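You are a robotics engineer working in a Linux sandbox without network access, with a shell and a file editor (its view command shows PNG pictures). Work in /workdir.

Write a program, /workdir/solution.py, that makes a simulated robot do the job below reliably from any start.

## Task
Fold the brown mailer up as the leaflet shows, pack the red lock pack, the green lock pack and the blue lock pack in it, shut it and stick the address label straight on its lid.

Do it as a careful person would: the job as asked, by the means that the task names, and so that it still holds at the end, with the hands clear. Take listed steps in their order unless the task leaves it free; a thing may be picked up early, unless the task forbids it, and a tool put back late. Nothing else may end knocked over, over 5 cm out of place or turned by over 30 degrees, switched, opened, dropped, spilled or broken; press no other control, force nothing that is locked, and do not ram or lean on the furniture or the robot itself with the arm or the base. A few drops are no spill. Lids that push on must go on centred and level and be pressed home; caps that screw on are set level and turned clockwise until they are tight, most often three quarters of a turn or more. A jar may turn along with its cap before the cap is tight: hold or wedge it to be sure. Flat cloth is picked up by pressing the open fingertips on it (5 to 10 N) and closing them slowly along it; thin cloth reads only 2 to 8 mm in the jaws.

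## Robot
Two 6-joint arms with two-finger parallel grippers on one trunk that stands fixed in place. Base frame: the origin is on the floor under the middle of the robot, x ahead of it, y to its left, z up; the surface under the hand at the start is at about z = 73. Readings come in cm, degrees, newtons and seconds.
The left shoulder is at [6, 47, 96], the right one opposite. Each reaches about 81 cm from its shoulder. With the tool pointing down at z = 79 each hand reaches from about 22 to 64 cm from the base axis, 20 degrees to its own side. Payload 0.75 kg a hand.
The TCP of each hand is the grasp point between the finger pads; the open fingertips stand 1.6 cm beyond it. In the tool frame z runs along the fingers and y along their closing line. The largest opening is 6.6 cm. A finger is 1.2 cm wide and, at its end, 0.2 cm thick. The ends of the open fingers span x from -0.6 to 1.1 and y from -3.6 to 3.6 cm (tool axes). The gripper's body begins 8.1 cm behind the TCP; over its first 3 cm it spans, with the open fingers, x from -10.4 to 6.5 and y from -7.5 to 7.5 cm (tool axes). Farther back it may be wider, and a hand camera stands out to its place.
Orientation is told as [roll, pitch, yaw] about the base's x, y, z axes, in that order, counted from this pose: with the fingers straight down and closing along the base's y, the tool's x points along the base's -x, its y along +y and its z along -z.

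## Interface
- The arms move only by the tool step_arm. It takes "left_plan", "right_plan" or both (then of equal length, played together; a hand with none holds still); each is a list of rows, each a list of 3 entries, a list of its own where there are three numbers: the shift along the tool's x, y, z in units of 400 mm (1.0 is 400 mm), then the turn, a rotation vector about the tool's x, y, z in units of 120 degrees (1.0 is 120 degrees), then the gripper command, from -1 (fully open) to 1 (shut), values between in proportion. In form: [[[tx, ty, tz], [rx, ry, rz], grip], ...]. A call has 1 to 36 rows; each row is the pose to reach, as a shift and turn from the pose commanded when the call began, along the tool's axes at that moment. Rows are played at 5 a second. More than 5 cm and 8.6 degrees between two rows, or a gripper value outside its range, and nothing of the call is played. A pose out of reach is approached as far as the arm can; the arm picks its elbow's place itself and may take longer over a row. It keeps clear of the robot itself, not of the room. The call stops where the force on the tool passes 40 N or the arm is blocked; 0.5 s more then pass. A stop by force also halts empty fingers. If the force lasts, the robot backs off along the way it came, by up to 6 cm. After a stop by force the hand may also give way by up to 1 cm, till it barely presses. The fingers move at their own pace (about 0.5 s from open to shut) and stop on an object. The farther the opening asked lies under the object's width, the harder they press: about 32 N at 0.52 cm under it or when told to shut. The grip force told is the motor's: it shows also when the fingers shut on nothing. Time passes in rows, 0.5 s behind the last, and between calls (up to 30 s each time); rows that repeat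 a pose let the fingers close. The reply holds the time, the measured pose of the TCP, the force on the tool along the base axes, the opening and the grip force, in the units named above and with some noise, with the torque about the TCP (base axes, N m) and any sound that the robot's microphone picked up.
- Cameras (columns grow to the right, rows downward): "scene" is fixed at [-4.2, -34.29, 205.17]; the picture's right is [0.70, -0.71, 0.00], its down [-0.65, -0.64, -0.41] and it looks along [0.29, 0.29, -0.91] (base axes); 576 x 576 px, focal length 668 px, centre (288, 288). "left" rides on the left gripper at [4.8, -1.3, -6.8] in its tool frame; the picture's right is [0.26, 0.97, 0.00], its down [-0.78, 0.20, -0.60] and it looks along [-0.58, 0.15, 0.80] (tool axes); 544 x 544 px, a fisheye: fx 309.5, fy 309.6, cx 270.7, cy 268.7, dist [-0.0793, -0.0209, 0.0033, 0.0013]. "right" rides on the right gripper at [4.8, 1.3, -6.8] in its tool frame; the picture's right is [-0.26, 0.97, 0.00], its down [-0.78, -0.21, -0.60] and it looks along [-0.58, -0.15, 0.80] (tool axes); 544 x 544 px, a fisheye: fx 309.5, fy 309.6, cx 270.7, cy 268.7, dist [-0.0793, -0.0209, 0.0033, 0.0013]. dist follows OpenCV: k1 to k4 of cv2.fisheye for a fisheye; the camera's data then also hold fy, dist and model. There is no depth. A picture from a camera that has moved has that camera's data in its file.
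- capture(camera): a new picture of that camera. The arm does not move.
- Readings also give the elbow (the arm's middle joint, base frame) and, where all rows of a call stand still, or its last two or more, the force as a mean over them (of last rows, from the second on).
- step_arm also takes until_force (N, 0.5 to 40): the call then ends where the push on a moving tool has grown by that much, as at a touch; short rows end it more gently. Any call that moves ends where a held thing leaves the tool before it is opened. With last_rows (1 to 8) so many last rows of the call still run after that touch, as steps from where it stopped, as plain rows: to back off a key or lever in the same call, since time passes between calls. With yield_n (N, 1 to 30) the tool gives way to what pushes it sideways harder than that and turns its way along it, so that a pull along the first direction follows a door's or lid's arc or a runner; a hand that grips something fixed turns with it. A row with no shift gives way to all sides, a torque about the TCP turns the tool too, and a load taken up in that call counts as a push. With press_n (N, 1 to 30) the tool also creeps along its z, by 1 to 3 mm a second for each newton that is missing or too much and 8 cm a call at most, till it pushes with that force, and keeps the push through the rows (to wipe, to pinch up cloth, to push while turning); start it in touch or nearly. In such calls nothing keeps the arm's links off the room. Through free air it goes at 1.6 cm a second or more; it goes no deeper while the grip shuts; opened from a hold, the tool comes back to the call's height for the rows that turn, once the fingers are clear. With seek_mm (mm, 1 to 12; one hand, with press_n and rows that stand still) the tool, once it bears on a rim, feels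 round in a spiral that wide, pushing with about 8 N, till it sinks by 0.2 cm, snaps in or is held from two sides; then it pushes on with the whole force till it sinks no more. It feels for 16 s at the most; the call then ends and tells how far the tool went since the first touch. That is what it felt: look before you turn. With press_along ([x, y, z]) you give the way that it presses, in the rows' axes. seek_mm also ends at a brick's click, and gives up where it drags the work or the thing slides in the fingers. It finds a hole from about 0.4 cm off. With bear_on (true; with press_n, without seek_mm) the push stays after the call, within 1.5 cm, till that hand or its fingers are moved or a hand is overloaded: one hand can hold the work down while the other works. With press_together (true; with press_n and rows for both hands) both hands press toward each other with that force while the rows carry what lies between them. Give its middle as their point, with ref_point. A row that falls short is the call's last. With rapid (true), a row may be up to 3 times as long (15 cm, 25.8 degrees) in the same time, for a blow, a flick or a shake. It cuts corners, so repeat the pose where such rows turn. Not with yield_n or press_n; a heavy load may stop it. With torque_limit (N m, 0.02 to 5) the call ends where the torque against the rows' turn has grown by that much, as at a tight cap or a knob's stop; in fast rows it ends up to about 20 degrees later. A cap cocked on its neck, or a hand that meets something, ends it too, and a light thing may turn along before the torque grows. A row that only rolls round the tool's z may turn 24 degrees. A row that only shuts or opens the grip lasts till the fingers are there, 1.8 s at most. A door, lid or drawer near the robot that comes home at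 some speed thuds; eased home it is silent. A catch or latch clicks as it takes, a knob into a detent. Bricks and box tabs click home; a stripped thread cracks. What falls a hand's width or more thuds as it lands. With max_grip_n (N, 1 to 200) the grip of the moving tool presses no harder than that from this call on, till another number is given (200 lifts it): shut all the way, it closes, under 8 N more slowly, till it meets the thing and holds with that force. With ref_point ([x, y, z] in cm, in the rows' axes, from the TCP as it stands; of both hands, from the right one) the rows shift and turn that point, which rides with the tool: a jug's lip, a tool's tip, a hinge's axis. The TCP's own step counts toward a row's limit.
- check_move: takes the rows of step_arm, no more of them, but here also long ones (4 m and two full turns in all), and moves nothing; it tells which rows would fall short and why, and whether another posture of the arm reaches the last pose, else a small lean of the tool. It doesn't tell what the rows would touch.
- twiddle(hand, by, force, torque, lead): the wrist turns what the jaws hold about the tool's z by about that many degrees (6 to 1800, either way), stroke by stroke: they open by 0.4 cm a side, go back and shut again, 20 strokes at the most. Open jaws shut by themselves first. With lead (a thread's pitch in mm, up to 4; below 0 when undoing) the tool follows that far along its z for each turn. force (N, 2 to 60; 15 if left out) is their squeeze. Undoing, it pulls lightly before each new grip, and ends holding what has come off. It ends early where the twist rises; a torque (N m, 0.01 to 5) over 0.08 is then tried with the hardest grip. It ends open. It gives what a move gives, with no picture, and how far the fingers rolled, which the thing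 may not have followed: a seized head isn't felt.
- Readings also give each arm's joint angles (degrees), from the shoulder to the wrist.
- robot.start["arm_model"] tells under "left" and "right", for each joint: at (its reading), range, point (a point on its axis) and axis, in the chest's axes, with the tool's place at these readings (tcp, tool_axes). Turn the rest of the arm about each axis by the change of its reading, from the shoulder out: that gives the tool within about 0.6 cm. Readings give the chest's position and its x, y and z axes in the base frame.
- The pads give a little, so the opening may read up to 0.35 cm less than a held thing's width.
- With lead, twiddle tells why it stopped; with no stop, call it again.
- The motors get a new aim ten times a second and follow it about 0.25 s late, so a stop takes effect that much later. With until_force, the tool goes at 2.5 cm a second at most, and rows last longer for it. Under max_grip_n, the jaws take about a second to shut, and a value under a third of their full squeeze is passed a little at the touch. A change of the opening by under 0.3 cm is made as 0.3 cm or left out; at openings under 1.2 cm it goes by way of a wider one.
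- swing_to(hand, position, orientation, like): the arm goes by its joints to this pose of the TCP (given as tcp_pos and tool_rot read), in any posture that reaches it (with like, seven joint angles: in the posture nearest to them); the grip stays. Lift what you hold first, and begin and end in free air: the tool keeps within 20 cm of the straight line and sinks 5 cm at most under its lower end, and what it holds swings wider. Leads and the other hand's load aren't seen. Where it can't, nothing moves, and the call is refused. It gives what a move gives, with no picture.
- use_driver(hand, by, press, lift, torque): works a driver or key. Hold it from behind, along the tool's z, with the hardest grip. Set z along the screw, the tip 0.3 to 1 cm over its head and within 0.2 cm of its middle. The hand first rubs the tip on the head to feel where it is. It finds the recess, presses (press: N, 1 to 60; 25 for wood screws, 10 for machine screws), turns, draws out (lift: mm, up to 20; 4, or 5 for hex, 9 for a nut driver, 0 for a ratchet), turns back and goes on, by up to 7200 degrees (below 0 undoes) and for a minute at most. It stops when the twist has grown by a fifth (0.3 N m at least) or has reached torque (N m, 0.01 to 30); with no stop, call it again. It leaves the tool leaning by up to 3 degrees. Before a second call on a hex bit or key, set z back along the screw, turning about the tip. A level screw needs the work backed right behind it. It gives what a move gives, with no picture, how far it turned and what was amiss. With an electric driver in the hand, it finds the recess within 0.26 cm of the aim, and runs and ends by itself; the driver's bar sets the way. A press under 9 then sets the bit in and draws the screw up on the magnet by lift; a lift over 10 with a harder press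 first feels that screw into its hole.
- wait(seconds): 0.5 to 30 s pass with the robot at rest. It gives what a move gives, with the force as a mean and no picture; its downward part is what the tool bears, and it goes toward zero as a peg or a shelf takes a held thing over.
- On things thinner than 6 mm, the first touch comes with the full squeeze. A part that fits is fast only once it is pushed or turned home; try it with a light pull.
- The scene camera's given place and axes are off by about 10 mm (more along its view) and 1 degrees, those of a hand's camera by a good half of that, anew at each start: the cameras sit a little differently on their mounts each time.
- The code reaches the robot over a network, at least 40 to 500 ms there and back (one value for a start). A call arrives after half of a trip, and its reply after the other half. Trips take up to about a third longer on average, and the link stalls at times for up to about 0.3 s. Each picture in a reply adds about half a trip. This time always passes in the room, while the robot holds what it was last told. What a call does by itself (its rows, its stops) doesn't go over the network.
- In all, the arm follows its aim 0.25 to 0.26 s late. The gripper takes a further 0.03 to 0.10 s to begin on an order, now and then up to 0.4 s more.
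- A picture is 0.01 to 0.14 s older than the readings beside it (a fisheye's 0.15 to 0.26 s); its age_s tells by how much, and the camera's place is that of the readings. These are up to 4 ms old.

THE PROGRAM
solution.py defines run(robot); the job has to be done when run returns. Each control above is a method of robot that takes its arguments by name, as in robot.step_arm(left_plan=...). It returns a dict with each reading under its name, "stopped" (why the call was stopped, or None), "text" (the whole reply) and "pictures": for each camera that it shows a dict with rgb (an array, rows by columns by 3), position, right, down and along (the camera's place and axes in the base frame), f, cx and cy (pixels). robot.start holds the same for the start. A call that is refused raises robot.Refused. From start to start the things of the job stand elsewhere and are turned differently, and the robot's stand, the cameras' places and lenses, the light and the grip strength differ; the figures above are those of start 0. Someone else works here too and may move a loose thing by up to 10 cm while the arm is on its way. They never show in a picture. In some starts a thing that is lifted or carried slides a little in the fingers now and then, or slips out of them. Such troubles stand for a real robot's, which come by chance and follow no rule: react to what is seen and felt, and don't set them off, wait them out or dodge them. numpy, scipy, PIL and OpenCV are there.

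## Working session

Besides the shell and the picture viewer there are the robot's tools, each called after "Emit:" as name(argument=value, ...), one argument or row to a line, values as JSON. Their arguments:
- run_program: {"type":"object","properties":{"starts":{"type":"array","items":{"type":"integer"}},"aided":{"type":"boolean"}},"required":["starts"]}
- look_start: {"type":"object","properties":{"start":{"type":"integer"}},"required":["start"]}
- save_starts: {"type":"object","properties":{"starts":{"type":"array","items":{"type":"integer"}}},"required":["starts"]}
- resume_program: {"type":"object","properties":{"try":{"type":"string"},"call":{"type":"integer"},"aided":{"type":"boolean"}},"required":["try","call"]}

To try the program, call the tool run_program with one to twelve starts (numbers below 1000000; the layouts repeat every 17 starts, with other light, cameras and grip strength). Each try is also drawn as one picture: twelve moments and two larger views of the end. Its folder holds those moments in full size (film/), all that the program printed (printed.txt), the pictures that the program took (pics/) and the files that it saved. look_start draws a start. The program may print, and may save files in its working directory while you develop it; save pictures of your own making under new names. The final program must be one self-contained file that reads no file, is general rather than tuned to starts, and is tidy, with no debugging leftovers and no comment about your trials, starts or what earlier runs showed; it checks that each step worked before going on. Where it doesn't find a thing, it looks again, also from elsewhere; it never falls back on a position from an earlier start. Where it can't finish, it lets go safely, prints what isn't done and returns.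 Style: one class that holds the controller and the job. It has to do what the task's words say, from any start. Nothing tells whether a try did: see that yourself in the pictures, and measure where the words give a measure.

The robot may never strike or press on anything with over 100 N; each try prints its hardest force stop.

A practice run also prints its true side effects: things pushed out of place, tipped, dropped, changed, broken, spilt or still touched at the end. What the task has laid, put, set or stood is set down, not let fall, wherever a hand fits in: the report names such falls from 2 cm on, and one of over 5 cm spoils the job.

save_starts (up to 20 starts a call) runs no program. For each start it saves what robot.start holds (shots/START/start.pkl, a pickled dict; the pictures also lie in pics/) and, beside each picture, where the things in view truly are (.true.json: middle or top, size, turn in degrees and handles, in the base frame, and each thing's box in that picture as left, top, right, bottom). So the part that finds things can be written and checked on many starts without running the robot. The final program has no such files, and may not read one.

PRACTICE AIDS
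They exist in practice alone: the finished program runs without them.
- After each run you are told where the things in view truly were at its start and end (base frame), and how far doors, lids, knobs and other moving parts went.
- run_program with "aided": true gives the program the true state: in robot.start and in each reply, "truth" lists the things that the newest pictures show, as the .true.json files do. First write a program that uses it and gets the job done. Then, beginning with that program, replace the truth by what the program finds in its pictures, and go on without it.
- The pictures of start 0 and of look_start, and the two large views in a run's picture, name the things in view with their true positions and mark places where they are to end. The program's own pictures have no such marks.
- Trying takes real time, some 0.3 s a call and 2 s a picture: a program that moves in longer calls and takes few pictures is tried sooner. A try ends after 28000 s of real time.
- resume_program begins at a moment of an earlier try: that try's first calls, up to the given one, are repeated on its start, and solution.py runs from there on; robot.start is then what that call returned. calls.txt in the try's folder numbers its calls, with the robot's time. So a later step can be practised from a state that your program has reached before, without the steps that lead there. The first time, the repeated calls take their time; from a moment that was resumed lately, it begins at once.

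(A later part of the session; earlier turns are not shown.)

```bash
cd /workdir && cat src/30_hands.py src/40_packs.py src/50_fold.py
```

```text
    # ------------------------------------------------------------------ common moves

    def home(self, hand):
        """Beside and above the mailer, with all of it in the hand camera's view."""
        return self.tip(hand, [2, 18, 20], [25, 0, 80], OPEN, place=on_table(max(31, self.box[0, 3]), self.line, 0))

    def park(self, *hands):
        self.move(**{hand: self.home(hand) for hand in hands or SIDE}, pace=4.0, rest=1)

    def rise(self, hand, height=4.0, width=None):
        self.move(**{hand: self.shifted(hand, height * UP, width)}, touching=True)

    def strain(self, hand, pose):
        """How far a pose lies out of the arm's easy reach or too near the platform, in cm."""
        joints = self.solve(hand, pose)
        distance, angle = apart(self.forward(hand, joints), pose)
        x, _, z = carry(pose, np.concatenate(self.hand_blocks(OPEN))).T
        cramped = np.maximum([22 - joints[2], 22 - joints[4], abs(joints[5]) - 160], 0).sum() / 10
        return distance + angle / 5 + cramped + max(0, np.minimum(20.3 - x, 86 - z).max())

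    def look(self, hands=SIDE, loose=None, span=4, views=None):
        """Follow the box and its loose creases (name: how unsure) in new pictures; gives the matched edges."""
        loose = loose or {}
        for wide in (False, True, True):
            views, box, fold = views or [self.picture(hand) for hand in hands], self.box, dict(self.fold)
            for reach, grain in [(12, 2.0)] * wide + [(span, 1.0)] * (span > 0):
                box = self.search(views, fold, box, reach, np.arange(-2, 2.1, 0.5 / grain) * reach * grain, grain)
                for name in loose:
                    fold[name] = self.scan(views, box, fold, name) if loose[name] > 9 else fold[name]
            box, fold, _, edges = self.track(views, box, fold, loose)
            if edges['good'][edges['free']].mean() > 0.55:
                self.box, self.fold = box, fold
                return edges
            say('   poor look',edges['good'][edges['free']].mean())
            if wide:
                self.park(*hands)
                views = None
        raise Failed('the mailer was lost from sight')

    def hold(self, hand, point, angles, press=16, above=5.0):
        """Press the card on the table with the shut fingertips."""
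        self.move(**{hand: [self.tip(hand, [*point, z], angles) for z in (above, 1.2)]})
        self.move(**{hand: [self.tip(hand, [*point, CARD], angles, force=-force * UP) for force in (0, press)]},
                  pace=1.0, touching=True)

    def clamp(self, hand, point=(0.5, 20), width=OPEN, press=20):
        """Press this hand's side wall on the table with both open fingertips, so that the blank cannot turn."""
        def at(tilt, height, force=0):
            return self.tip(hand, [*point, height], [10, tilt, -90], width, force=-force * UP)

        self.move(**{hand: [at(4, 6), at(4, 1.5)]})
        heights = []
        for tilt in (4, -4):
            self.move(**{hand: [at(tilt, 0.55), at(tilt, 0.55, 10)]}, pace=1.0, touching=True)
            heights.append(min(self.tip_at(hand, finger)[2] for finger in (-1, 1)))
        tilt = np.clip(np.degrees((heights[1] - heights[0]) / (width + 0.2)), -3, 3)
        self.move(**{hand: at(tilt, np.mean(heights), press)}, touching=True)
        say('   clamp',hand,np.round(heights,2),round(tilt,1),[round(self.tip_at(hand,f)[2],2) for f in (1,-1)],self.now[hand+'_contact_force'],self.now[hand+'_torque'])

    def unhold(self, hand, shift=(0, 0, 5)):
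        self.move(**{hand: [self.shifted(hand, 0.3 * UP), self.shifted(hand, shift)]}, touching=True)

    def drag(self, goal, spots):
        """Slide the flat blank to a place under one fingertip of each hand."""
        start, ways = self.box, {}
        self.move(**{hand: [self.tip(hand, [*spots[hand], z], [0, 0, 0]) for z in (6, 1.2)] for hand in SIDE})
        for hand in SIDE:
            poses = [self.tip(hand, [*spots[hand], CARD], [0, 0, 0], place=between(start, goal, share))[0]
                     for share in (0, 0, 0, 0.33, 0.67, 1)]
            along = unit(poses[-1][:3, 3] - poses[0][:3, 3])
            ways[hand] = [(pose, 0.0, force) for pose, force in zip(poses, [0 * UP, -12 * UP] + [5 * along - 12 * UP] * 4)]
        self.move(**ways, pace=1.2, touching=True)
        self.box = goal
        self.move(**{hand: [self.shifted(hand, z * UP) for z in (0.5, 6)] for hand in SIDE}, touching=True)

    def bring(self, x, spots, within=0.7):
        """Slide the mailer square in front of the robot, this far ahead."""
        goal = on_table(x, self.line, 0)
        for _ in range(4):
            if np.max(np.divide(apart(self.box, goal), [within, 3 * within])) < 1:
                return
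            self.drag(goal, spots)
            self.park()
            self.look()
        raise Failed('the mailer could not be brought into place')

    # ------------------------------------------------------------------ handling the packs

    def pack_grasp(self, pack, yaw, pitch, height=0.0, width=OPEN):
        return self.tip('left', [0, 0, 0.7 + height], [0, pitch, yaw], width, place=pack)

    def choose_grasp(self, pack, goals):
        """The grasp (yaw, pitch) and the first of the goals that the left hand reaches with it."""
        def cost(place, yaw, pitch):
            pose = self.pack_grasp(place, yaw, pitch)[0]
            x, y, z = carry(pose, np.concatenate(self.hand_blocks(OPEN))).T
            leaflet = np.minimum(x - 60 - 0.3 * (z - TABLE), min(27, place[1, 3]) - y).max()
            return self.strain('left', pose) + 0.3 * max(0, leaflet)

        grasps = [(yaw, pitch) for pitch in (0, 12, -12, 25, -25, 35, -35) for yaw in (0, 180)]
        costs = {grasp: cost(pack, *grasp) + abs(grasp[1]) / 200 for grasp in grasps}
        options = []
        for goal in goals:
            for grasp in sorted(grasps, key=costs.get)[:6]:
                options.append((costs[grasp] + cost(goal, *grasp), grasp, goal))
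                if options[-1][0] < 0.3:
                    return options[-1][1:]
        return min(options, key=lambda option: option[0])[1:]

    def pick(self, colour, goals):
        """Take up a pack so that it can be set on one of the goals; gives the grasp and that goal."""
        for _ in range(3):
            grasp, goal = self.choose_grasp(self.packs[colour], goals)
            before = self.packs[colour]
            self.move(left=self.pack_grasp(before, *grasp, 8), pace=4.0, rest=2)
            sight = self.see_pack(self.picture('left'), colour, before[2, 3] - TABLE)
            if sight is None:
                self.find_packs([colour])
                continue
            pack = sight[0] if sight[0][:3, 0] @ before[:3, 0] > 0 else sight[0] @ frame(turn([0, 0, 180]))
            self.packs[colour] = pack
            if np.max(np.divide(apart(pack, before), [2, 15])) > 1:
                continue
            self.go(left=self.pack_grasp(pack, *grasp, 2.2))
            self.move(left=self.pack_grasp(pack, *grasp), pace=1.5)
            self.grip('left', 3.5)
            held = abs(self.now['left_width'] - PACK[1]) < 0.6
            if held and self.move(left=self.pack_grasp(pack, *grasp, 3, 3.5), touching=True):
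                return grasp, goal
            self.grip('left', OPEN)
            self.rise('left', 6)
        raise Failed(f'the {colour} pack could not be picked up')

    def set_down(self, colour, grasp, goal, width=OPEN):
        """Lower the held pack on its goal and let go."""
        done = (self.go(left=self.pack_grasp(goal, *grasp, 2.6, 3.5))
                and self.move(left=self.pack_grasp(goal, *grasp, -0.1, 3.5), pace=1.0, touching=True))
        self.grip('left', width)
        self.packs[colour] = goal
        self.rise('left', 7)
        return done

    def find_packs(self, colours=COLOURS):
        """Look over the table with the left hand till these packs have been seen."""
        missing = list(colours)
        for point, angles in (([38, 20, 20], [0, 10, 0]), ([50, 18, 18], [0, 15, 0]), ([30, 24, 16], [0, 0, 0]),
                              ([44, 24, 20], [10, -3, 70]), ([36, 4, 24], [10, 10, 0])):
            self.move(left=self.tip('left', point, angles, OPEN, place=FLOOR), pace=4.0, rest=2)
            seen = self.see_packs([self.picture('left')], missing)
            missing = [colour for colour in missing if colour not in seen]
            if not missing:
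                return
        raise Failed(f'the {missing[0]} pack was not found')

    def clearance(self, place, zones, colour):
        """The gap between a pack at this place and the zones, and that between its grasp and the other packs."""
        rim = carry(place, [[x, y, 0] for x in np.linspace(-3.6, 3.6, 5) for y in (-2.4, 0, 2.4)])
        wide = np.r_[rim, carry(place, [[x, y, 0] for x in (-1.2, 1.2) for y in (-4.0, 4.0)])]
        others = [carry(pack, corners(PACK + [0, 1.5, 0])) for name, pack in self.packs.items() if name != colour]
        return (min(outside(zone, rim).min() for zone in zones),
                min(outside(other, wide).min() for other in others))

    def parking_spots(self, colour, zones):
        """Places for a pack outside the zones, the farthest into the table's far left corner first."""
        spots = []
        for yaw in (0, 90):
            depth = PACK[yaw // 90] / 2
            for x in np.arange(59.5 - depth, 24, -1.0):
                for y in np.arange(self.leftmost, -5, -1.0):
                    spot = on_table(x, y, yaw)
                    if min(self.clearance(spot, zones, colour)) > 0.2:
                        spots.append(spot)
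        spots.sort(key=lambda spot: -spot[1, 3] - 0.5 * spot[0, 3])
        piles = [frame(None, PACK[2] * UP) @ pack for name, pack in self.packs.items()
                 if name != colour and self.clearance(pack, zones, name)[0] > -0.5 and not self.covered(name)]
        return [spot @ frame(turn([0, 0, yaw])) for spot in spots[:8] or piles for yaw in (0, 180)]

    def covered(self, colour):
        """Whether another pack lies on this one."""
        gaps = [pack[:3, 3] - self.packs[colour][:3, 3] for pack in self.packs.values()]
        return any(gap[2] > 1 and np.hypot(*gap[:2]) < 5 for gap in gaps)

    def make_room(self, zones):
        """Carry the packs that lie in these zones to free places."""
        for _ in range(8):
            crowding = [colour for colour in COLOURS if self.clearance(self.packs[colour], zones, colour)[0] < -0.5]
            if not crowding:
                return
            colour = max(crowding, key=lambda name: self.packs[name][0, 3])
            spots = self.parking_spots(colour, zones)
            if not spots:
                raise Failed(f'there is no room to put the {colour} pack aside')
            if not self.set_down(colour, *self.pick(colour, spots)):
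                self.find_packs([colour])
        raise Failed('the packs could not be put aside')

    @staticmethod
    def work_zones(line):
        """What the blank and the hands sweep while it is folded with its middle on this y."""
        return [np.array([[x, y] for x in xs for y in (-40, line + reach)])
                for xs, reach in (((10, 51.5), 24.5), ((22, 50.5), 33), ((10, 58), 9))]

    # ------------------------------------------------------------------ folding

    def spot(self, name, point, **angles):
        """Where in the box frame a point of a panel of the flat blank is, with some creases at other angles."""
        return carry(self.panel_poses(frame(), {**self.fold, **angles})[NAMES.index(name)], point)

    def catch_edge(self, hand, place, edge, length, pitch=0, spin=0, gap=0.6):
        """Close one fingertip against a free edge while the other presses on the card; whether it grips.

        In the frame of this place the flap points toward the hand's own side.
        """
        def at(roll, height, press=0.0, push=0.0):
            point = [edge[0], edge[1] + gap - OPEN / 2, height + 0.55 * abs(sin(pitch))]
            return self.tip(hand, point, [roll, pitch, spin], OPEN, place=place, force=[0, -push, -press])

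        self.go(**{hand: [at(0, 5), at(0, 1.4)]})
        self.move(**{hand: [at(0, CARD), at(0, CARD, 10)]}, pace=0.7, touching=True)
        card = self.tip_at(hand, cos(spin))[2]
        self.move(**{hand: at(5, CARD, 10)}, touching=True)
        roll = np.clip(np.degrees((card - self.tip_at(hand, -cos(spin))[2] - 0.06) / (OPEN + 0.2)), -1, 4)
        self.move(**{hand: at(roll, CARD / 2, 16, 3)}, touching=True)
        self.play([{hand: (self.sent[hand], length - 1.8)}], max_grip_n=7)
        return self.now[hand + '_width'] > length - 1.3

    def roll_up(self, hand, place, edge, length, most, pitch=0, spin=0, gap=0.6):
        """Catch a flap's edge, roll it up as far as the arm reaches and let it go."""
        caught = self.catch_edge(hand, place, edge, length, pitch, spin, gap)
        start, width, force = self.aimed(hand), self.width[hand], self.force[hand]
        pivot = carry(place, [edge[0], SIDE[hand] * (edge[1] - length - 0.2), CARD / 2])

        def at(angle):
            rotation = turn(SIDE[hand] * angle * place[:3, 0])
            return frame(rotation, pivot - rotation @ pivot) @ start

        angle = caught * next((angle for angle in range(most, 20, -3) if self.strain(hand, at(angle)) < 0.3), 20)
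        if caught:
            steps = (1, 2, 3.5, 6, *np.linspace(10, angle, angle // 4))
            self.move(**{hand: [(at(step), width, force) for step in steps]}, touching=True, rest=4)
            caught = self.now[hand + '_width'] > width + 0.4
        say('   roll',angle,caught,self.now[hand + '_width'])
        self.move(**{hand: [(at(angle), OPEN, share * force) for share in (0.3, 0)]}, touching=True, max_grip_n=200)
        self.move(**{hand: [self.shifted(hand, 3 * UP), (frame(None, 7 * UP) @ start, OPEN, np.zeros(3))]}, touching=True)
        return angle * caught

    def fork(self, angle, point, width=OPEN):
        """The left hand's waypoint with its lower fingertip on a point of the lid, the back wall being at this angle."""
        spin = np.interp(angle + self.fold['lid'], [0, 36, 150], [0, 40, 93])
        return self.tip('left', self.spot('lid', point, back=angle), [58, 0, spin], width, finger=-1)

    def open_wing(self):
        """Crease the left wing till a finger fits under it."""
        for attempt in range(6):
            peak = self.fold['left wing'] + self.roll_up('left', self.box, (19.9, 13.6), 5.4, 44, pitch=-22)
            self.fold['left wing'] = max(self.fold['left wing'], 0.5 * (peak - 13))
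            self.park('left')
            self.look(loose={'left wing': 8})
            if self.fold['left wing'] > 12.5:
                return
        raise Failed('the lid could not be lifted off the table')

    def swing_back_wall(self, peak):
        """Push the back wall up to an angle with a finger behind the lid."""
        rest = self.fold['back']
        if rest < 15:
            x = 19.3
            self.go(left=[self.fork(0, [x, 16.5, z]) for z in (5, 0.7)])
            way = [self.fork(angle, [x, y, 0.45]) for angle, y in ((0, 14.5), (0, 9.0), (3, 8.4), (8, 7.6), (16, 7))]
        else:
            x = 18.2
            self.go(left=[self.fork(rest, [x, 17, z]) for z in (2, -2.0)])
            way = [self.fork(rest, [x, 8.5, -2.0])]
        way += [self.fork(angle, [x, 7, 0]) for angle in (*np.arange(max(30, rest + 5), peak, 8), peak)]
        self.move(left=way, pace=1.2, touching=True)

    def leave_lid(self, start, rest):
        """Let the back wall swing back to its rest and draw the fingers out sideways."""
        way = [self.fork(angle, [18.5, 7, 0]) for angle in np.arange(start, rest - 15, -8)]
        self.move(left=way + [self.fork(rest - 15, [18.5, 18, 0])], pace=2.0, touching=True)
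        self.fold['back'] = rest

    def bear_down(self, hand, pose, width, direction):
        """Push a wall over till the tool is at this pose, and give the crease time to set."""
        force = 8
        for _ in range(5):
            self.move(**{hand: (pose, width, force * direction)}, pace=1.0, touching=True)
            miss = self.tool(hand)[2, 3] - pose[2, 3]; say('   bear',force,miss,self.now[hand+'_contact_force'])
            if miss < 0.12:
                break
            force = min(force + 8 * miss, 26)
        self.peek(hand)
        self.now = self.robot.wait(seconds=10)
        self.peek(hand); self.where(hand)

    def lid_pinch(self, wall, lid, width):
        """The left hand's waypoint with its far pad flat on the back of the lid."""
        place = self.box @ frame(turn([0, 90 - wall - lid, 0]), self.spot('back', [12.2, 0, CARD / 2], back=wall))
        return self.tip('left', [CARD / 2 + 0.1, 7, 6], [54, 0, 90], width, -1, place)

    def set_back_wall(self, peak=147):
        """Overbend the back wall by pressing the upright lid down on it, which leaves the lid leaning back."""
        self.swing_back_wall(88)
        self.move(left=[self.lid_pinch(92, 0, width) for width in (5, 0.3)], pace=1.0, touching=True)
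        self.grip('left', 0); self.where('left'); self.peek('left')
        way = [self.lid_pinch(wall, 98 - wall, 0.3)[0] for wall in np.linspace(98, peak, 8)]
        self.move(left=[(pose, 0.0, np.zeros(3)) for pose in way[:-1]], pace=1.0, touching=True)
        self.bear_down('left', way[-1], 0.0, -UP)
        self.move(left=[(pose, 0.0, np.zeros(3)) for pose in way[:-4:-1]], pace=1.5, touching=True)
        self.move(left=[self.lid_pinch(118, -26, 2.5), self.lid_pinch(100, -30, 5)], pace=1.5, touching=True)
        self.fold.update(back=0.6 * peak, lid=-23)
        self.move(left=[self.fork(self.fold['back'], [18.5, y, -2]) for y in (7, 18)], pace=2.0, touching=True)

    def front_hook(self, angle, reach, drop=0.0, width=2.0):
        """The right hand's waypoint with its near fingertip behind the front wall."""
        point = [3.2, 5.9 + reach * cos(angle), CARD / 2 + reach * sin(angle) - drop]
        lean = np.interp(angle, [20, 60, 150], [2, 14, 8])
        return self.tip('right', point, [lean, 17, 0], width, -1, self.box @ frame(turn([0, 0, -90])))

    def sweep_front_wall(self, peak):
        """Hook the front wall's edge and push it over."""
        rest = self.fold['front']
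        drop = min(1.3, 6.3 * sin(rest) - 0.6)
        self.go(right=[self.front_hook(rest, 7.0, down, OPEN) for down in (-4, drop + 0.7 * sin(rest))])
        self.play([{'right': (self.sent['right'], 3.0)}], max_grip_n=4)
        width = self.now['right_width']; self.where('right',-1); self.where('left'); self.peek('right')
        reach = 7.1 - (OPEN - width) / 2
        way = [self.front_hook(angle, reach, drop - 0.6 * max(0, sin(angle) - sin(rest)), width) for angle in np.arange(rest + 2, 58, 5)]
        self.move(right=[(pose, 3.0, force) for pose, _, force in way], pace=0.8, touching=True); self.where('right',-1); self.where('left'); self.peek('right')
        way = [self.front_hook(angle, 5.0, width=3.0) for angle in np.linspace(72, peak, 8)]
        self.move(right=way, pace=1.0, touching=True, rest=12, max_grip_n=200); self.where('right',-1); self.peek('right')
        way = [self.front_hook(angle, 5.0, width=3.0) for angle in np.linspace(peak, 70, 6)] + [self.front_hook(70, 5, -6, 3.0)]
        self.move(right=way, pace=1.5, touching=True)
        self.fold['front'] = 0.58 * peak

    def ear_push(self, hand, wall, angle, lift=0.0):
        """The waypoint with the shut fingertips on the outside of an ear: low at first, to spare the wall."""
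        name, back = f'{hand} {wall} ear', wall == 'back'
        ahead = np.interp(angle, [-45, 0, 15, 70, 130], [-4, 12, 14, -16, -20] if back else [-6, -16, -18, -8, -8])
        lean, height, reach = (np.interp(angle, [15, 80, 130], values)
                               for values in ([44, 48, 49], [7.4, 8.6, 8.2], [13.5, 13.1, 12.9]))
        upright = np.interp(angle, [-10, 15, 80], [self.fold[wall], 97, 94])
        point = self.spot(name, [height if back else -height, SIDE[hand] * reach, -0.3], **{wall: upright, name: max(angle, -40)})
        point[0] += np.sign(point[0]) * max(0, -40 - angle) / 14
        return self.tip(hand, point * [1, SIDE[hand], 1] + lift * np.array([0, 1, 1]), [lean, ahead, 0])

    def sweep_ear(self, hand, wall, peak=145):
        """Push an ear in, past its place."""
        name = f'{hand} {wall} ear'
        start = self.fold[name] - 25
        self.move(**{hand: [self.ear_push(hand, wall, start, lift) for lift in (5, 0)]})
        self.move(**{hand: [self.ear_push(hand, wall, angle) for angle in np.linspace(start + 16, peak, 13)]},
                  pace=1.2, touching=True, rest=8); self.peek(OTHER[hand],hand)
        self.move(**{hand: [self.ear_push(hand, wall, angle, lift) for angle, lift in ((100, 0), (70, 0.5), (60, 6))]},
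                  touching=True)
        self.fold[name] = 0.56 * peak

    def claw(self, hand, y, z, lean, width):
        """The waypoint with the inner fingertip here in the side wall's cross-section."""
        return self.tip(hand, [-0.8, y, z], [lean, -4, 180 - 1.5 * lean], width, -1)

    def open_side(self, hand):
        """Crease a side's inner wall till a finger fits under its edge."""
        name = f'{hand} inner'
        for attempt in range(6):
            peak = self.fold[name] + self.roll_up(hand, self.box, (-0.8, 22.55), 6.25, 44, pitch=-6, spin=180, gap=0.45)
            self.fold[name] = max(self.fold[name], 0.5 * (peak - 13))
            self.park(hand)
            self.look(loose={name: 8})
            if self.fold[name] > 12.5:
                return
        raise Failed(f'the {hand} side wall could not be lifted off the table')

    def raise_side(self, hand):
        """Lift a side wall and lay its inner half over the ears."""
        rest = self.fold[f'{hand} inner']

        def arc(angle, reach, drop):
            return self.claw(hand, 16.3 + reach * cos(angle), CARD / 2 + reach * sin(angle) - drop, 14, 0)

        drop = min(1.3, 6.25 * sin(rest) - 0.6)
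        self.go(**{hand: [arc(rest, 7.6, down) for down in (-4, drop + 1.3 * sin(rest))]})
        self.move(**{hand: [arc(angle, 5.7, drop - 0.3 * sin(angle)) for angle in np.arange(rest, 50, 6)]}, pace=0.8, touching=True)
        self.where(hand,-1); self.peek(hand)
        for point in ((17.3, 5.6, 14, 0), (13.5, 7.8, 14, 1), (8.6, 8.0, 10, 4)):
            self.move(**{hand: self.claw(hand, *point)}, pace=1.0, touching=True); self.where(hand,-1); self.peek(hand)
```

```bash
cd /workdir && cat mk.sh o.sh exp/common.py lib/dev.py exp/side.py exp/e31.py; cat lib/ed.py
```

```text
#!/bin/bash
# mk.sh exp.py : build a practice solution from src/ and an experiment script
cd /workdir; cat src/[0-8]*.py > lib/job.py
if [ -n "$1" ]; then { cat lib/job.py; echo; echo "import sys; sys.path.insert(0,'/workdir/lib')"; echo "from dev import launch, say, short"; cat exp/common.py "$1"; echo "def run(robot): launch(MailerJob,globals(),robot,script)"; } > solution.py; python3 -m py_compile solution.py; fi
#!/bin/bash
d=$(ls -d /workdir/runs/* | tail -1); cat $d/out.txt; tail -n 8 $d/printed.txt
def true_line(j):
    l=j.truth['address label']; lab=on_table(*l['centre'][:2],l['yaw']+90)
    return max(-9,carry(lab,corners([12,12,7])+[3.9,0,0])[:,1].max()+24)
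"""Practice harness: logging, truth, resuming."""
import pickle, glob, copy, builtins, time, traceback, numpy as np
from scipy.spatial.transform import Rotation
np.set_printoptions(precision=2,suppress=True,linewidth=200)
def say(*a):
    with open('out.txt','a') as f: builtins.print(*a,file=f)
SKIP=('at','watch','wanted','truth','trace','robot','now','panel_map','rim_panel','rim_point','rim_along','rings','log','marks')
SHORT={'front wall':'front','back wall':'back','tuck flap':'tuck','lid wing':'wing','outer wall':'outer','wall top':'top','inner wall':'inner'}
def short(n):
    n=n.replace('brown mailer ','')
    for k,v in SHORT.items(): n=n.replace(k,v)
    return n
class Proxy:
    def __init__(s,r): s.r=r; s.start=r.start; s.Refused=r.Refused; s.calls=0; s.last=None; s.job=None
    def __getattr__(s,k):
        f=getattr(s.r,k)
        def g(**kw):
            o=f(**kw); s.calls+=1; s.last=o
            if 'clock' in o: s.reading=o
            for t in o.get('truth') or []: s.job.truth[short(t['name'])]=t
            if k!='capture':
                extra=[l[:170] for l in o['text'].split('\n') if l.strip() and not l.startswith(('clock','left_','right_','chest','left joints','right joints','stops so'))]
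                if extra and k!='check_move': say(f'   !{s.calls} [{o.get("clock")}]',*extra)
            return o
        return g
def harness(Job,G):
    class Dev(Job):
        def __init__(s,robot):
            p=Proxy(robot); p.job=s; s.truth={}; s.log=[]; s.trace=[]; s.marks=[]; s.stage=None; s.verbose=False; s.wanted=[]; s.watch=None
            if robot.start.get('clock',0)>0:
                s.robot=p; s.now=robot.start; s.prepare_blank(); key=s.key(); best=None
                for f in sorted(glob.glob('/workdir/runs/*/marks.pkl')):
                    for k,calls,st in pickle.load(open(f,'rb')):
                        d=np.abs(k-key).max()
                        if best is None or d<=best[0]+1e-9: best=(d,calls,st,f)
                s.force={h:np.zeros(3) for h in G['SIDE']}; s.bend={h:np.zeros(6) for h in G['SIDE']}; s.__dict__.update(best[2]); p.calls=best[1]; say('resumed',round(best[0],2),best[3][14:-10],s.stage)
            else: super().__init__(p)
            for t in robot.start.get('truth') or []: s.truth[short(t['name'])]=t
        def play(s,rows,**kw):
            if s.verbose:
                cmd={}
                for h in rows[0]:
                    q=s.joints(h); cmd[h]=[]
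                    for r in rows: q=s.solve(h,r[h][0],q); cmd[h].append(q)
            ok=super().play(rows,**kw)
            s.check(rows)
            if s.watch: s.watch()
            if s.verbose: s.trace.append(dict(ok=ok,cmd=cmd,q={h:s.joints(h) for h in cmd},aim=dict(s.aim),sag=dict(s.sag),slack=dict(s.slack),F={h:s.now[h+'_contact_force']+s.now[h+'_torque'] for h in cmd}))
            return ok
        def lead(s,hand,pose,force):
            c=super().lead(hand,pose,force); s.wanted.append((hand,pose,G['apart'](s.aimed(hand),pose))); return c
        def check(s,rows):
            worst={}; n=len(rows[0])
            for i,(h,p,(d,a)) in enumerate(s.wanted):
                w=rows[min(i//n,len(rows)-1)][h][1]; B=s.hand_blocks(w); P=G['carry'](p,np.concatenate(B)); body=P[np.concatenate(B)[:,2]<0]
                for k,v in (('reach',d+a/5-0.15),('table',73.5-body[:,2].min()),('platform',np.minimum(19.5-P[:,0],85.2-P[:,2]).max()),('leaflet',np.minimum(P[:,0]-60.5-0.3*(P[:,2]-73),20-P[:,1]).max())):
                    if v>0: worst[h[0]+' '+k]=round(float(max(v,worst.get(h[0]+' '+k,0))),1)
            if worst: say(f'   ?{s.robot.calls}',worst)
            s.wanted=[]
        def key(s): return np.r_[s.now['clock'],s.now['left_tcp_pos'],s.now['right_tcp_pos'],s.now['left_tool_rot'],s.now['right_tool_rot']]
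        def mark(s,name):
            if 'clock' not in (s.robot.last or {'clock':0}): s.now=s.robot.wait(seconds=0.5)
            s.stage=name; say(f'== {name} @{s.robot.calls} t={s.now["clock"]}')
            s.marks.append((s.key(),s.robot.calls,copy.deepcopy({k:v for k,v in s.__dict__.items() if k not in SKIP})))
            pickle.dump(s.marks,open('marks.pkl','wb'))
        def picture(s,hand,tag=''):
            o=s.robot.capture(camera=hand); shot=o['pictures'][hand]
            s.log.append(dict(cam=hand,tag=tag or s.stage,pic=shot,truth=o.get('truth'),now={k:v for k,v in s.now.items() if k not in('pictures','truth','arm_model','text')},
                state=copy.deepcopy({k:v for k,v in s.__dict__.items() if k not in SKIP})))
            return s.develop(hand,shot) if hand!='scene' else None
        def peek(s,*cams,tag=''):
            fresh={}
            for c in cams:
                s.picture(c,tag); fresh.update({short(t['name']):t for t in s.log[-1]['truth'] or []})
            b=s.truth['brown mailer']
            say(f'  pic{len(s.log)-1} {tag}:',', '.join(f"{k.replace('right ','R').replace('left ','L')} {t['now']:.0f}" for k,t in fresh.items() if 'now' in t and (abs(t['now'])>0.5)),'| box',*b['centre'],b['yaw']+90,'tilt',b['tilt'])
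        def look(s,hands=('left','right'),loose=None,span=4,views=None):
            n=len(s.log); e=super().look(hands,loose,span,views); b=s.truth.get('brown mailer'); T={}
            for x in s.log[n:]: T.update({short(t['name']):t.get('now') for t in x['truth'] or []})
            err=np.r_[s.box[:2,3]-b['centre'][:2],G['heading'](s.box)-b['yaw']-90].round(1) if b and 'brown mailer' in T else ''
            say(f'  look{len(s.log)-1}',s.box[:2,3].round(1),round(G['heading'](s.box),1),'err',err,f"good {e['good'].sum()}/{len(e['good'])}",*[f"{k.replace('right ','R').replace('left ','L')} {s.fold[k]:.0f}/{T.get(k) if T.get(k) is None else round(T[k])}" for k in loose or {}])
            return e
        def true_box(s):
            b=s.truth['brown mailer']; s.box=G['on_table'](*b['centre'][:2],b['yaw']+90)
        def where(s,h,finger=0,tag=''):
            d=s.tool(h)[:3,3]-s.aimed(h)[:3,3]
            say(f'  {tag} {h[0]} tip',s.tip_at(h,finger).round(2),'miss',d.round(2),'F',np.round(s.now[h+'_contact_force']),'w',s.now[h+'_width'])
        def finish(s):
            pickle.dump(s.log,open('log.pkl','wb')); pickle.dump(s.trace,open('trace.pkl','wb')); say(f'end @{s.robot.calls} t={s.now["clock"]}')
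    return Dev
def launch(Job,G,robot,script):
    j=harness(Job,G)(robot)
    try: script(j)
    except Exception: say(traceback.format_exc()[-1500:])
    finally: j.finish()
def offline(Job,e):
    """A job object in the state of a logged picture."""
    j=Job.__new__(Job); j.prepare_blank(); j.__dict__.update(copy.deepcopy(e['state'])); j.now=e['now']; return j
def side_path():
    """(y, z, lean, width, finger)"""
    A=[(24,5,52,6.6,-1),(24,0.75,52,6.6,-1),(17.6,0.6,52,6.6,-1)]
    B=[(9.33+8.15*cos(a),0.15+8.15*sin(a),np.interp(a,[10,90],[52,30]),6.6,-1) for a in (12,24,38,52,66,80,93)]
    C=[(8.0,7.7,30,6.6,-1),(7.4,7.2,28,6,-1),(6.9,6.9,25,4,-1)]
    D=[(6.9,6.9,5,2,-1),(4.8,6.8,-8,2,1),(4.8,6.8,-8,5.4,1)]
    E=[(5.1,5.3,-3,4.6,1),(5.9,3.5,0,3.5,1),(7.1,2.4,0,2.3,1),(8.4,2.0,0,1,1)]
    return A,B,C,D,E
def CL(j,h,y,z,lean,w,f,F=(0,0,0)): return j.tip(h,[-0.8,y,z],[lean,np.interp(lean,[0,25],[-14,-8]),0],w,f,force=F)
def straddle(j,o):
    def S(z,w,F=0): return j.tip(o,[-2.3,5,z],[19,3,-90],w,1,force=(0,0,-F))
    j.go(**{o:[S(12,6.2),S(1.5,6.2)]})
    j.move(**{o:[S(0.3,6.2),S(0.3,6.2,14),S(0.3,3.5,14)]},pace=0.5,touching=True,rest=3); j.where(o,1)
def side_path():
    """(y, z, lean, width, finger)"""
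    A=[(24,5,52,6.6,-1),(24,0.75,52,6.6,-1),(17.6,0.6,52,6.6,-1)]
    B=[(9.33+8.15*cos(a),0.15+8.15*sin(a),np.interp(a,[10,90],[52,30]),6.6,-1) for a in (12,24,38,52,66,80,93)]
    C=[(8.0,7.7,30,6.6,-1),(7.4,7.2,28,6,-1),(6.9,6.9,25,4,-1)]
    D=[(6.9,6.9,5,2,-1),(4.8,6.8,-8,2,1),(4.8,6.8,-8,5.4,1)]
    E=[(5.1,5.3,-3,4.6,1),(5.9,3.5,0,3.5,1),(7.1,2.4,0,2.3,1),(8.4,2.0,0,1,1)]
    return A,B,C,D,E
def CL(j,h,y,z,lean,w,f,F=(0,0,0)): return j.tip(h,[-0.8,y,z],[lean,np.interp(lean,[0,25],[-14,-8]),0],w,f,force=F)
def straddle(j,o):
    def S(z,w,F=0): return j.tip(o,[-2.3,5,z],[19,3,-90],w,1,force=(0,0,-F))
    j.go(**{o:[S(12,6.2),S(1.5,6.2)]})
    j.move(**{o:[S(0.3,6.2),S(0.3,6.2,14),S(0.3,3.5,14)]},pace=0.5,touching=True,rest=3); j.where(o,1)
def script(j):
    h='left'; o='right'; A,B,C,D,E=side_path()
    def run(P,each=False,pace=1):
        for Q in ([[p] for p in P] if each else [P]):
            j.move(**{h:[CL(j,h,*p) for p in Q]},pace=pace,touching=True,rest=1); j.where(h,Q[-1][-1],np.round(Q[-1][:2],1)); j.peek(h)
    if j.stage=='left ears':
        straddle(j,o)
        j.go(**{h:[CL(j,h,*p) for p in A[:2]]}); run(A[2:]); run(B[:2]); run(B[2:4]); run(B[4:]); j.mark('up')
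    run(C,True); run(D,True); run(E,True)
    j.grip(h,0.3); j.where(h,1); j.peek(h); j.mark('pinched')
    j.grip(h,3); j.peek(h)
def sub(f,a,b):
    f='/workdir/src/'+f; s=open(f).read(); assert s.count(a)==1,(f,s.count(a),a); open(f,'w').write(s.replace(a,b))
def fn(f,name,new):
    """replace a whole method"""
    import re
    f='/workdir/src/'+f; s=open(f).read()
    m=re.search(r'(    @staticmethod\n)?    def '+name+r'\(.*?(?=\n    def |\n    @|\n    # ---|\Z)',s,re.S); assert m,name
    open(f,'w').write(s[:m.start()]+(new.strip('\n')+'\n' if new else '')+s[m.end()+(0 if new else 1):])
```

```bash
cd /workdir; cat runs/062_start4/out.txt; python3 lib/view.py - "range(5,len(L))" 4 380; cat lib/view.py | head -40
```

```text
resumed 0.03 056_start4 left ears
   r tip [-2.67  4.92  0.27] miss [-0.36  0.07 -0.02] F [-10. -12.  21.] w 3.5
  [17.6  0.6] l tip [-0.75 17.74  0.45] miss [ 0.06  0.15 -0.15] F [-5.  4.  4.] w 6.6
  pic0 : Linner 22, Ltop 2, Louter 2, front 92, Rfront ear -16, Lfront ear 73, Lback ear 75, Rtop 1, back 88 | box 38.3 2.7 73.1 1.0 tilt 0
  [16.8  3.5] l tip [-0.75 17.    3.17] miss [ 0.03  0.21 -0.3 ] F [ -0.   2. -10.] w 6.6
  pic1 : Linner 23, Ltop 5, front 88, Rfront ear -11, Louter 17, Lfront ear 74, Lback ear 75, Rtop 1, back 88 | box 38.3 2.7 73.1 1.0 tilt 0
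  [14.3  6.6] l tip [-0.64 14.8   6.28] miss [ 0.17  0.42 -0.3 ] F [ 0.  2. -7.] w 6.6
  pic2 : Linner 25, Ltop 6, front 88, Rfront ear -11, Louter 43, Lfront ear 84, Lback ear 79, Rtop 1, Lwing 8 | box 38.4 2.8 73.1 0.0 tilt 0
  [8.9 8.3] l tip [-0.62  9.33  7.99] miss [ 0.18  0.39 -0.32] F [-3.  6.  2.] w 6.6
  pic3 : Linner 23, Ltop 4, front 91, Rfront ear -11, Louter 87, Lfront ear 89, Lback ear 89, Rtop 1, Lwing 8, back 82 | box 38.4 2.8 73.1 0.0 tilt 0
== up @254 t=604.5
  [8.  7.7] l tip [-0.59  8.31  7.63] miss [ 0.21  0.29 -0.09] F [-4.  6.  8.] w 6.6
  pic4 : Linner 35, Ltop 16, front 91, Rfront ear -11, Louter 90, Lfront ear 90, Lback ear 90, Rtop 1, Lwing 8 | box 38.4 2.8 73.1 0.0 tilt 0
  [7.4 7.2] l tip [-0.5   7.72  7.26] miss [0.27 0.31 0.05] F [-7.  8.  7.] w 5.98
  pic5 : Linner 38, Ltop 36, front 91, Rfront ear -11, Louter 90, Lfront ear 90, Lback ear 90, Rtop 1, back 82 | box 38.5 2.7 73.1 0.0 tilt 0
  [6.9 6.9] l tip [-0.43  6.85  7.1 ] miss [ 0.34 -0.    0.2 ] F [-4.  6.  5.] w 3.94
  pic6 : Linner 40, Ltop 43, front 92, Rfront ear -11, Louter 90, Lfront ear 90, Lback ear 90, back 82, Rtop 1 | box 38.5 2.7 73.1 0.0 tilt 0
  [6.9 6.9] l tip [-0.34  7.    6.98] miss [0.44 0.12 0.07] F [-4.  6.  5.] w 1.97
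  pic7 : Linner 39, Ltop 51, front 92, Rfront ear -11, Louter 86, Lfront ear 89, Lback ear 89, back 82, Rtop 1, Lwing 8, lid -31, Rback ear -42 | box 38.5 2.8 73.1 0.0 tilt 0
  [4.8 6.8] l tip [-0.54  5.01  6.72] miss [ 0.25  0.18 -0.07] F [-4.  8.  3.] w 1.97
  pic8 : Linner 40, Ltop 57, front 92, Rfront ear -11, Louter 85, Lfront ear 89, Lback ear 88, back 82, Rtop 1, Lwing 8, lid -31, Rback ear -42 | box 38.5 2.8 73.1 0.0 tilt 0
  [4.8 6.8] l tip [-0.74  4.97  6.76] miss [ 0.05  0.16 -0.02] F [  8. -11.  -3.] w 5.41
  pic9 : Linner 40, Ltop 63, front 92, Rfront ear -11, Louter 77, Lfront ear 89, Lback ear 87, Rtop 1, Lwing 8, back 82 | box 38.5 2.8 73.1 0.0 tilt 0
  [5.1 5.3] l tip [-0.76  4.79  6.38] miss [ 0.04 -0.28  1.07] F [ 2. -6.  8.] w 4.62
  pic10 : Linner 27, Ltop 78, Lfront ear 89, Louter 78, front 92, Rfront ear -11, Lback ear 95, Rtop 1, back 82 | box 38.5 2.8 73.1 0.0 tilt 0
   !269 [619.0] stopped in row 3 (left hand): the force on the tool passed its limit at 51 N (the readings are from after the stop); the commanded pose is now the measured one
  [5.9 3.5] l tip [-0.86  4.48  6.48] miss [0. 0. 0.] F [-2.  2.  5.] w 3.5
  pic11 : Linner 10, Ltop 88, Louter 90, front 91, Lfront ear 90, Rfront ear -11, Lback ear 121, back 88, Rtop 1, Lwing 8 | box 38.5 2.8 73.1 0.0 tilt 0
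  [7.1 2.4] l tip [-1.    4.89  3.99] miss [-0.18 -2.22  1.53] F [ 1. -9. 17.] w 2.14
  pic12 : Linner 52, Ltop 100, Louter 90, Lfront ear 90, Lback ear 90, front 91, Rfront ear -11, back 88, Rtop 1, Lwing 8, Rback ear -42 | box 38.5 2.8 73.2 0.0 tilt 0
  [8.4 2. ] l tip [-0.69  8.07  2.12] miss [ 0.12 -0.29  0.12] F [ 4. -7. -1.] w 1.05
  pic13 : Linner 50, Rfront ear -11, Lfront ear 90, Louter 89, Ltop 98, Lback ear 89, front 91, Rtop 1, back 88, Rinner 24, Rback ear -42, lid -32 | box 38.8 6.3 73.1 0.0 tilt 0
   l tip [-0.66  8.48  2.13] miss [ 0.14 -0.27  0.13] F [ 4. -4. -1.] w 0.27
  pic14 : Linner 46, Rfront ear -11, Lfront ear 90, Louter 89, Ltop 97, Lback ear 89, front 91, Rtop 1, back 88, Rinner 24, Rback ear -42, lid -32 | box 38.9 6.4 73.1 0.0 tilt 0
== pinched @277 t=626.9
  pic15 : Rfront ear -11, Linner 46, Lfront ear 90, front 91, Louter 89, Ltop 98, Lback ear 89, Rtop 1, back 87, Rinner 24, Rback ear -42, lid -32 | box 38.9 7.8 73.1 1.0 tilt 0
end @279 t=628.4
import pickle,sys,glob,numpy as np,cv2
from PIL import Image, ImageDraw
def rundir(n=None):
    return sorted(glob.glob('/workdir/runs/*'))[-1] if n is None else glob.glob(f'/workdir/runs/{int(n):03d}_*')[0]
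def log(n=None): return pickle.load(open(rundir(n)+'/log.pkl','rb'))
def sheet(ims,cols=4,size=None,names=None,out='/workdir/tmp/a.png'):
    size=size or 1600//cols
    t=[]
    for i,im in enumerate(ims):
        sc=size/max(im.shape[:2])
        a=cv2.resize(np.ascontiguousarray(im),None,fx=sc,fy=sc,interpolation=cv2.INTER_AREA if sc<1 else cv2.INTER_CUBIC)
        c=np.zeros((size if im.shape[0]>=im.shape[1] else a.shape[0],size,3),np.uint8); c[:min(size,a.shape[0]),:min(size,a.shape[1])]=a[:size,:size]
        cv2.putText(c,str(names[i] if names else i),(3,14),0,0.5,(255,255,0),1); t.append(c)
    H=max(x.shape[0] for x in t); t=[np.pad(x,((0,H-x.shape[0]),(0,0),(0,0))) for x in t]
    while len(t)%cols: t.append(np.zeros_like(t[0]))
    Image.fromarray(np.vstack([np.hstack(t[i:i+cols]) for i in range(0,len(t),cols)])).save(out)
def up(e,gamma=1):
    im=e['pic']['rgb']; im=im if e['cam']=='scene' else im[::-1,::-1]
    return im if gamma==1 else (255*(im/255.)**gamma).astype(np.uint8)
if __name__=='__main__':
    a=sys.argv[1:]
    L=log(None if not a or a[0]=='-' else a[0])
    idx=eval(a[1]) if len(a)>1 else range(len(L))
    cols=int(a[2]) if len(a)>2 else 4
    size=int(a[3]) if len(a)>3 else None
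    sheet([up(L[i],0.75) for i in idx],cols,size,names=[f"{i} {L[i]['cam']} {L[i]['tag']}" for i in idx])
```

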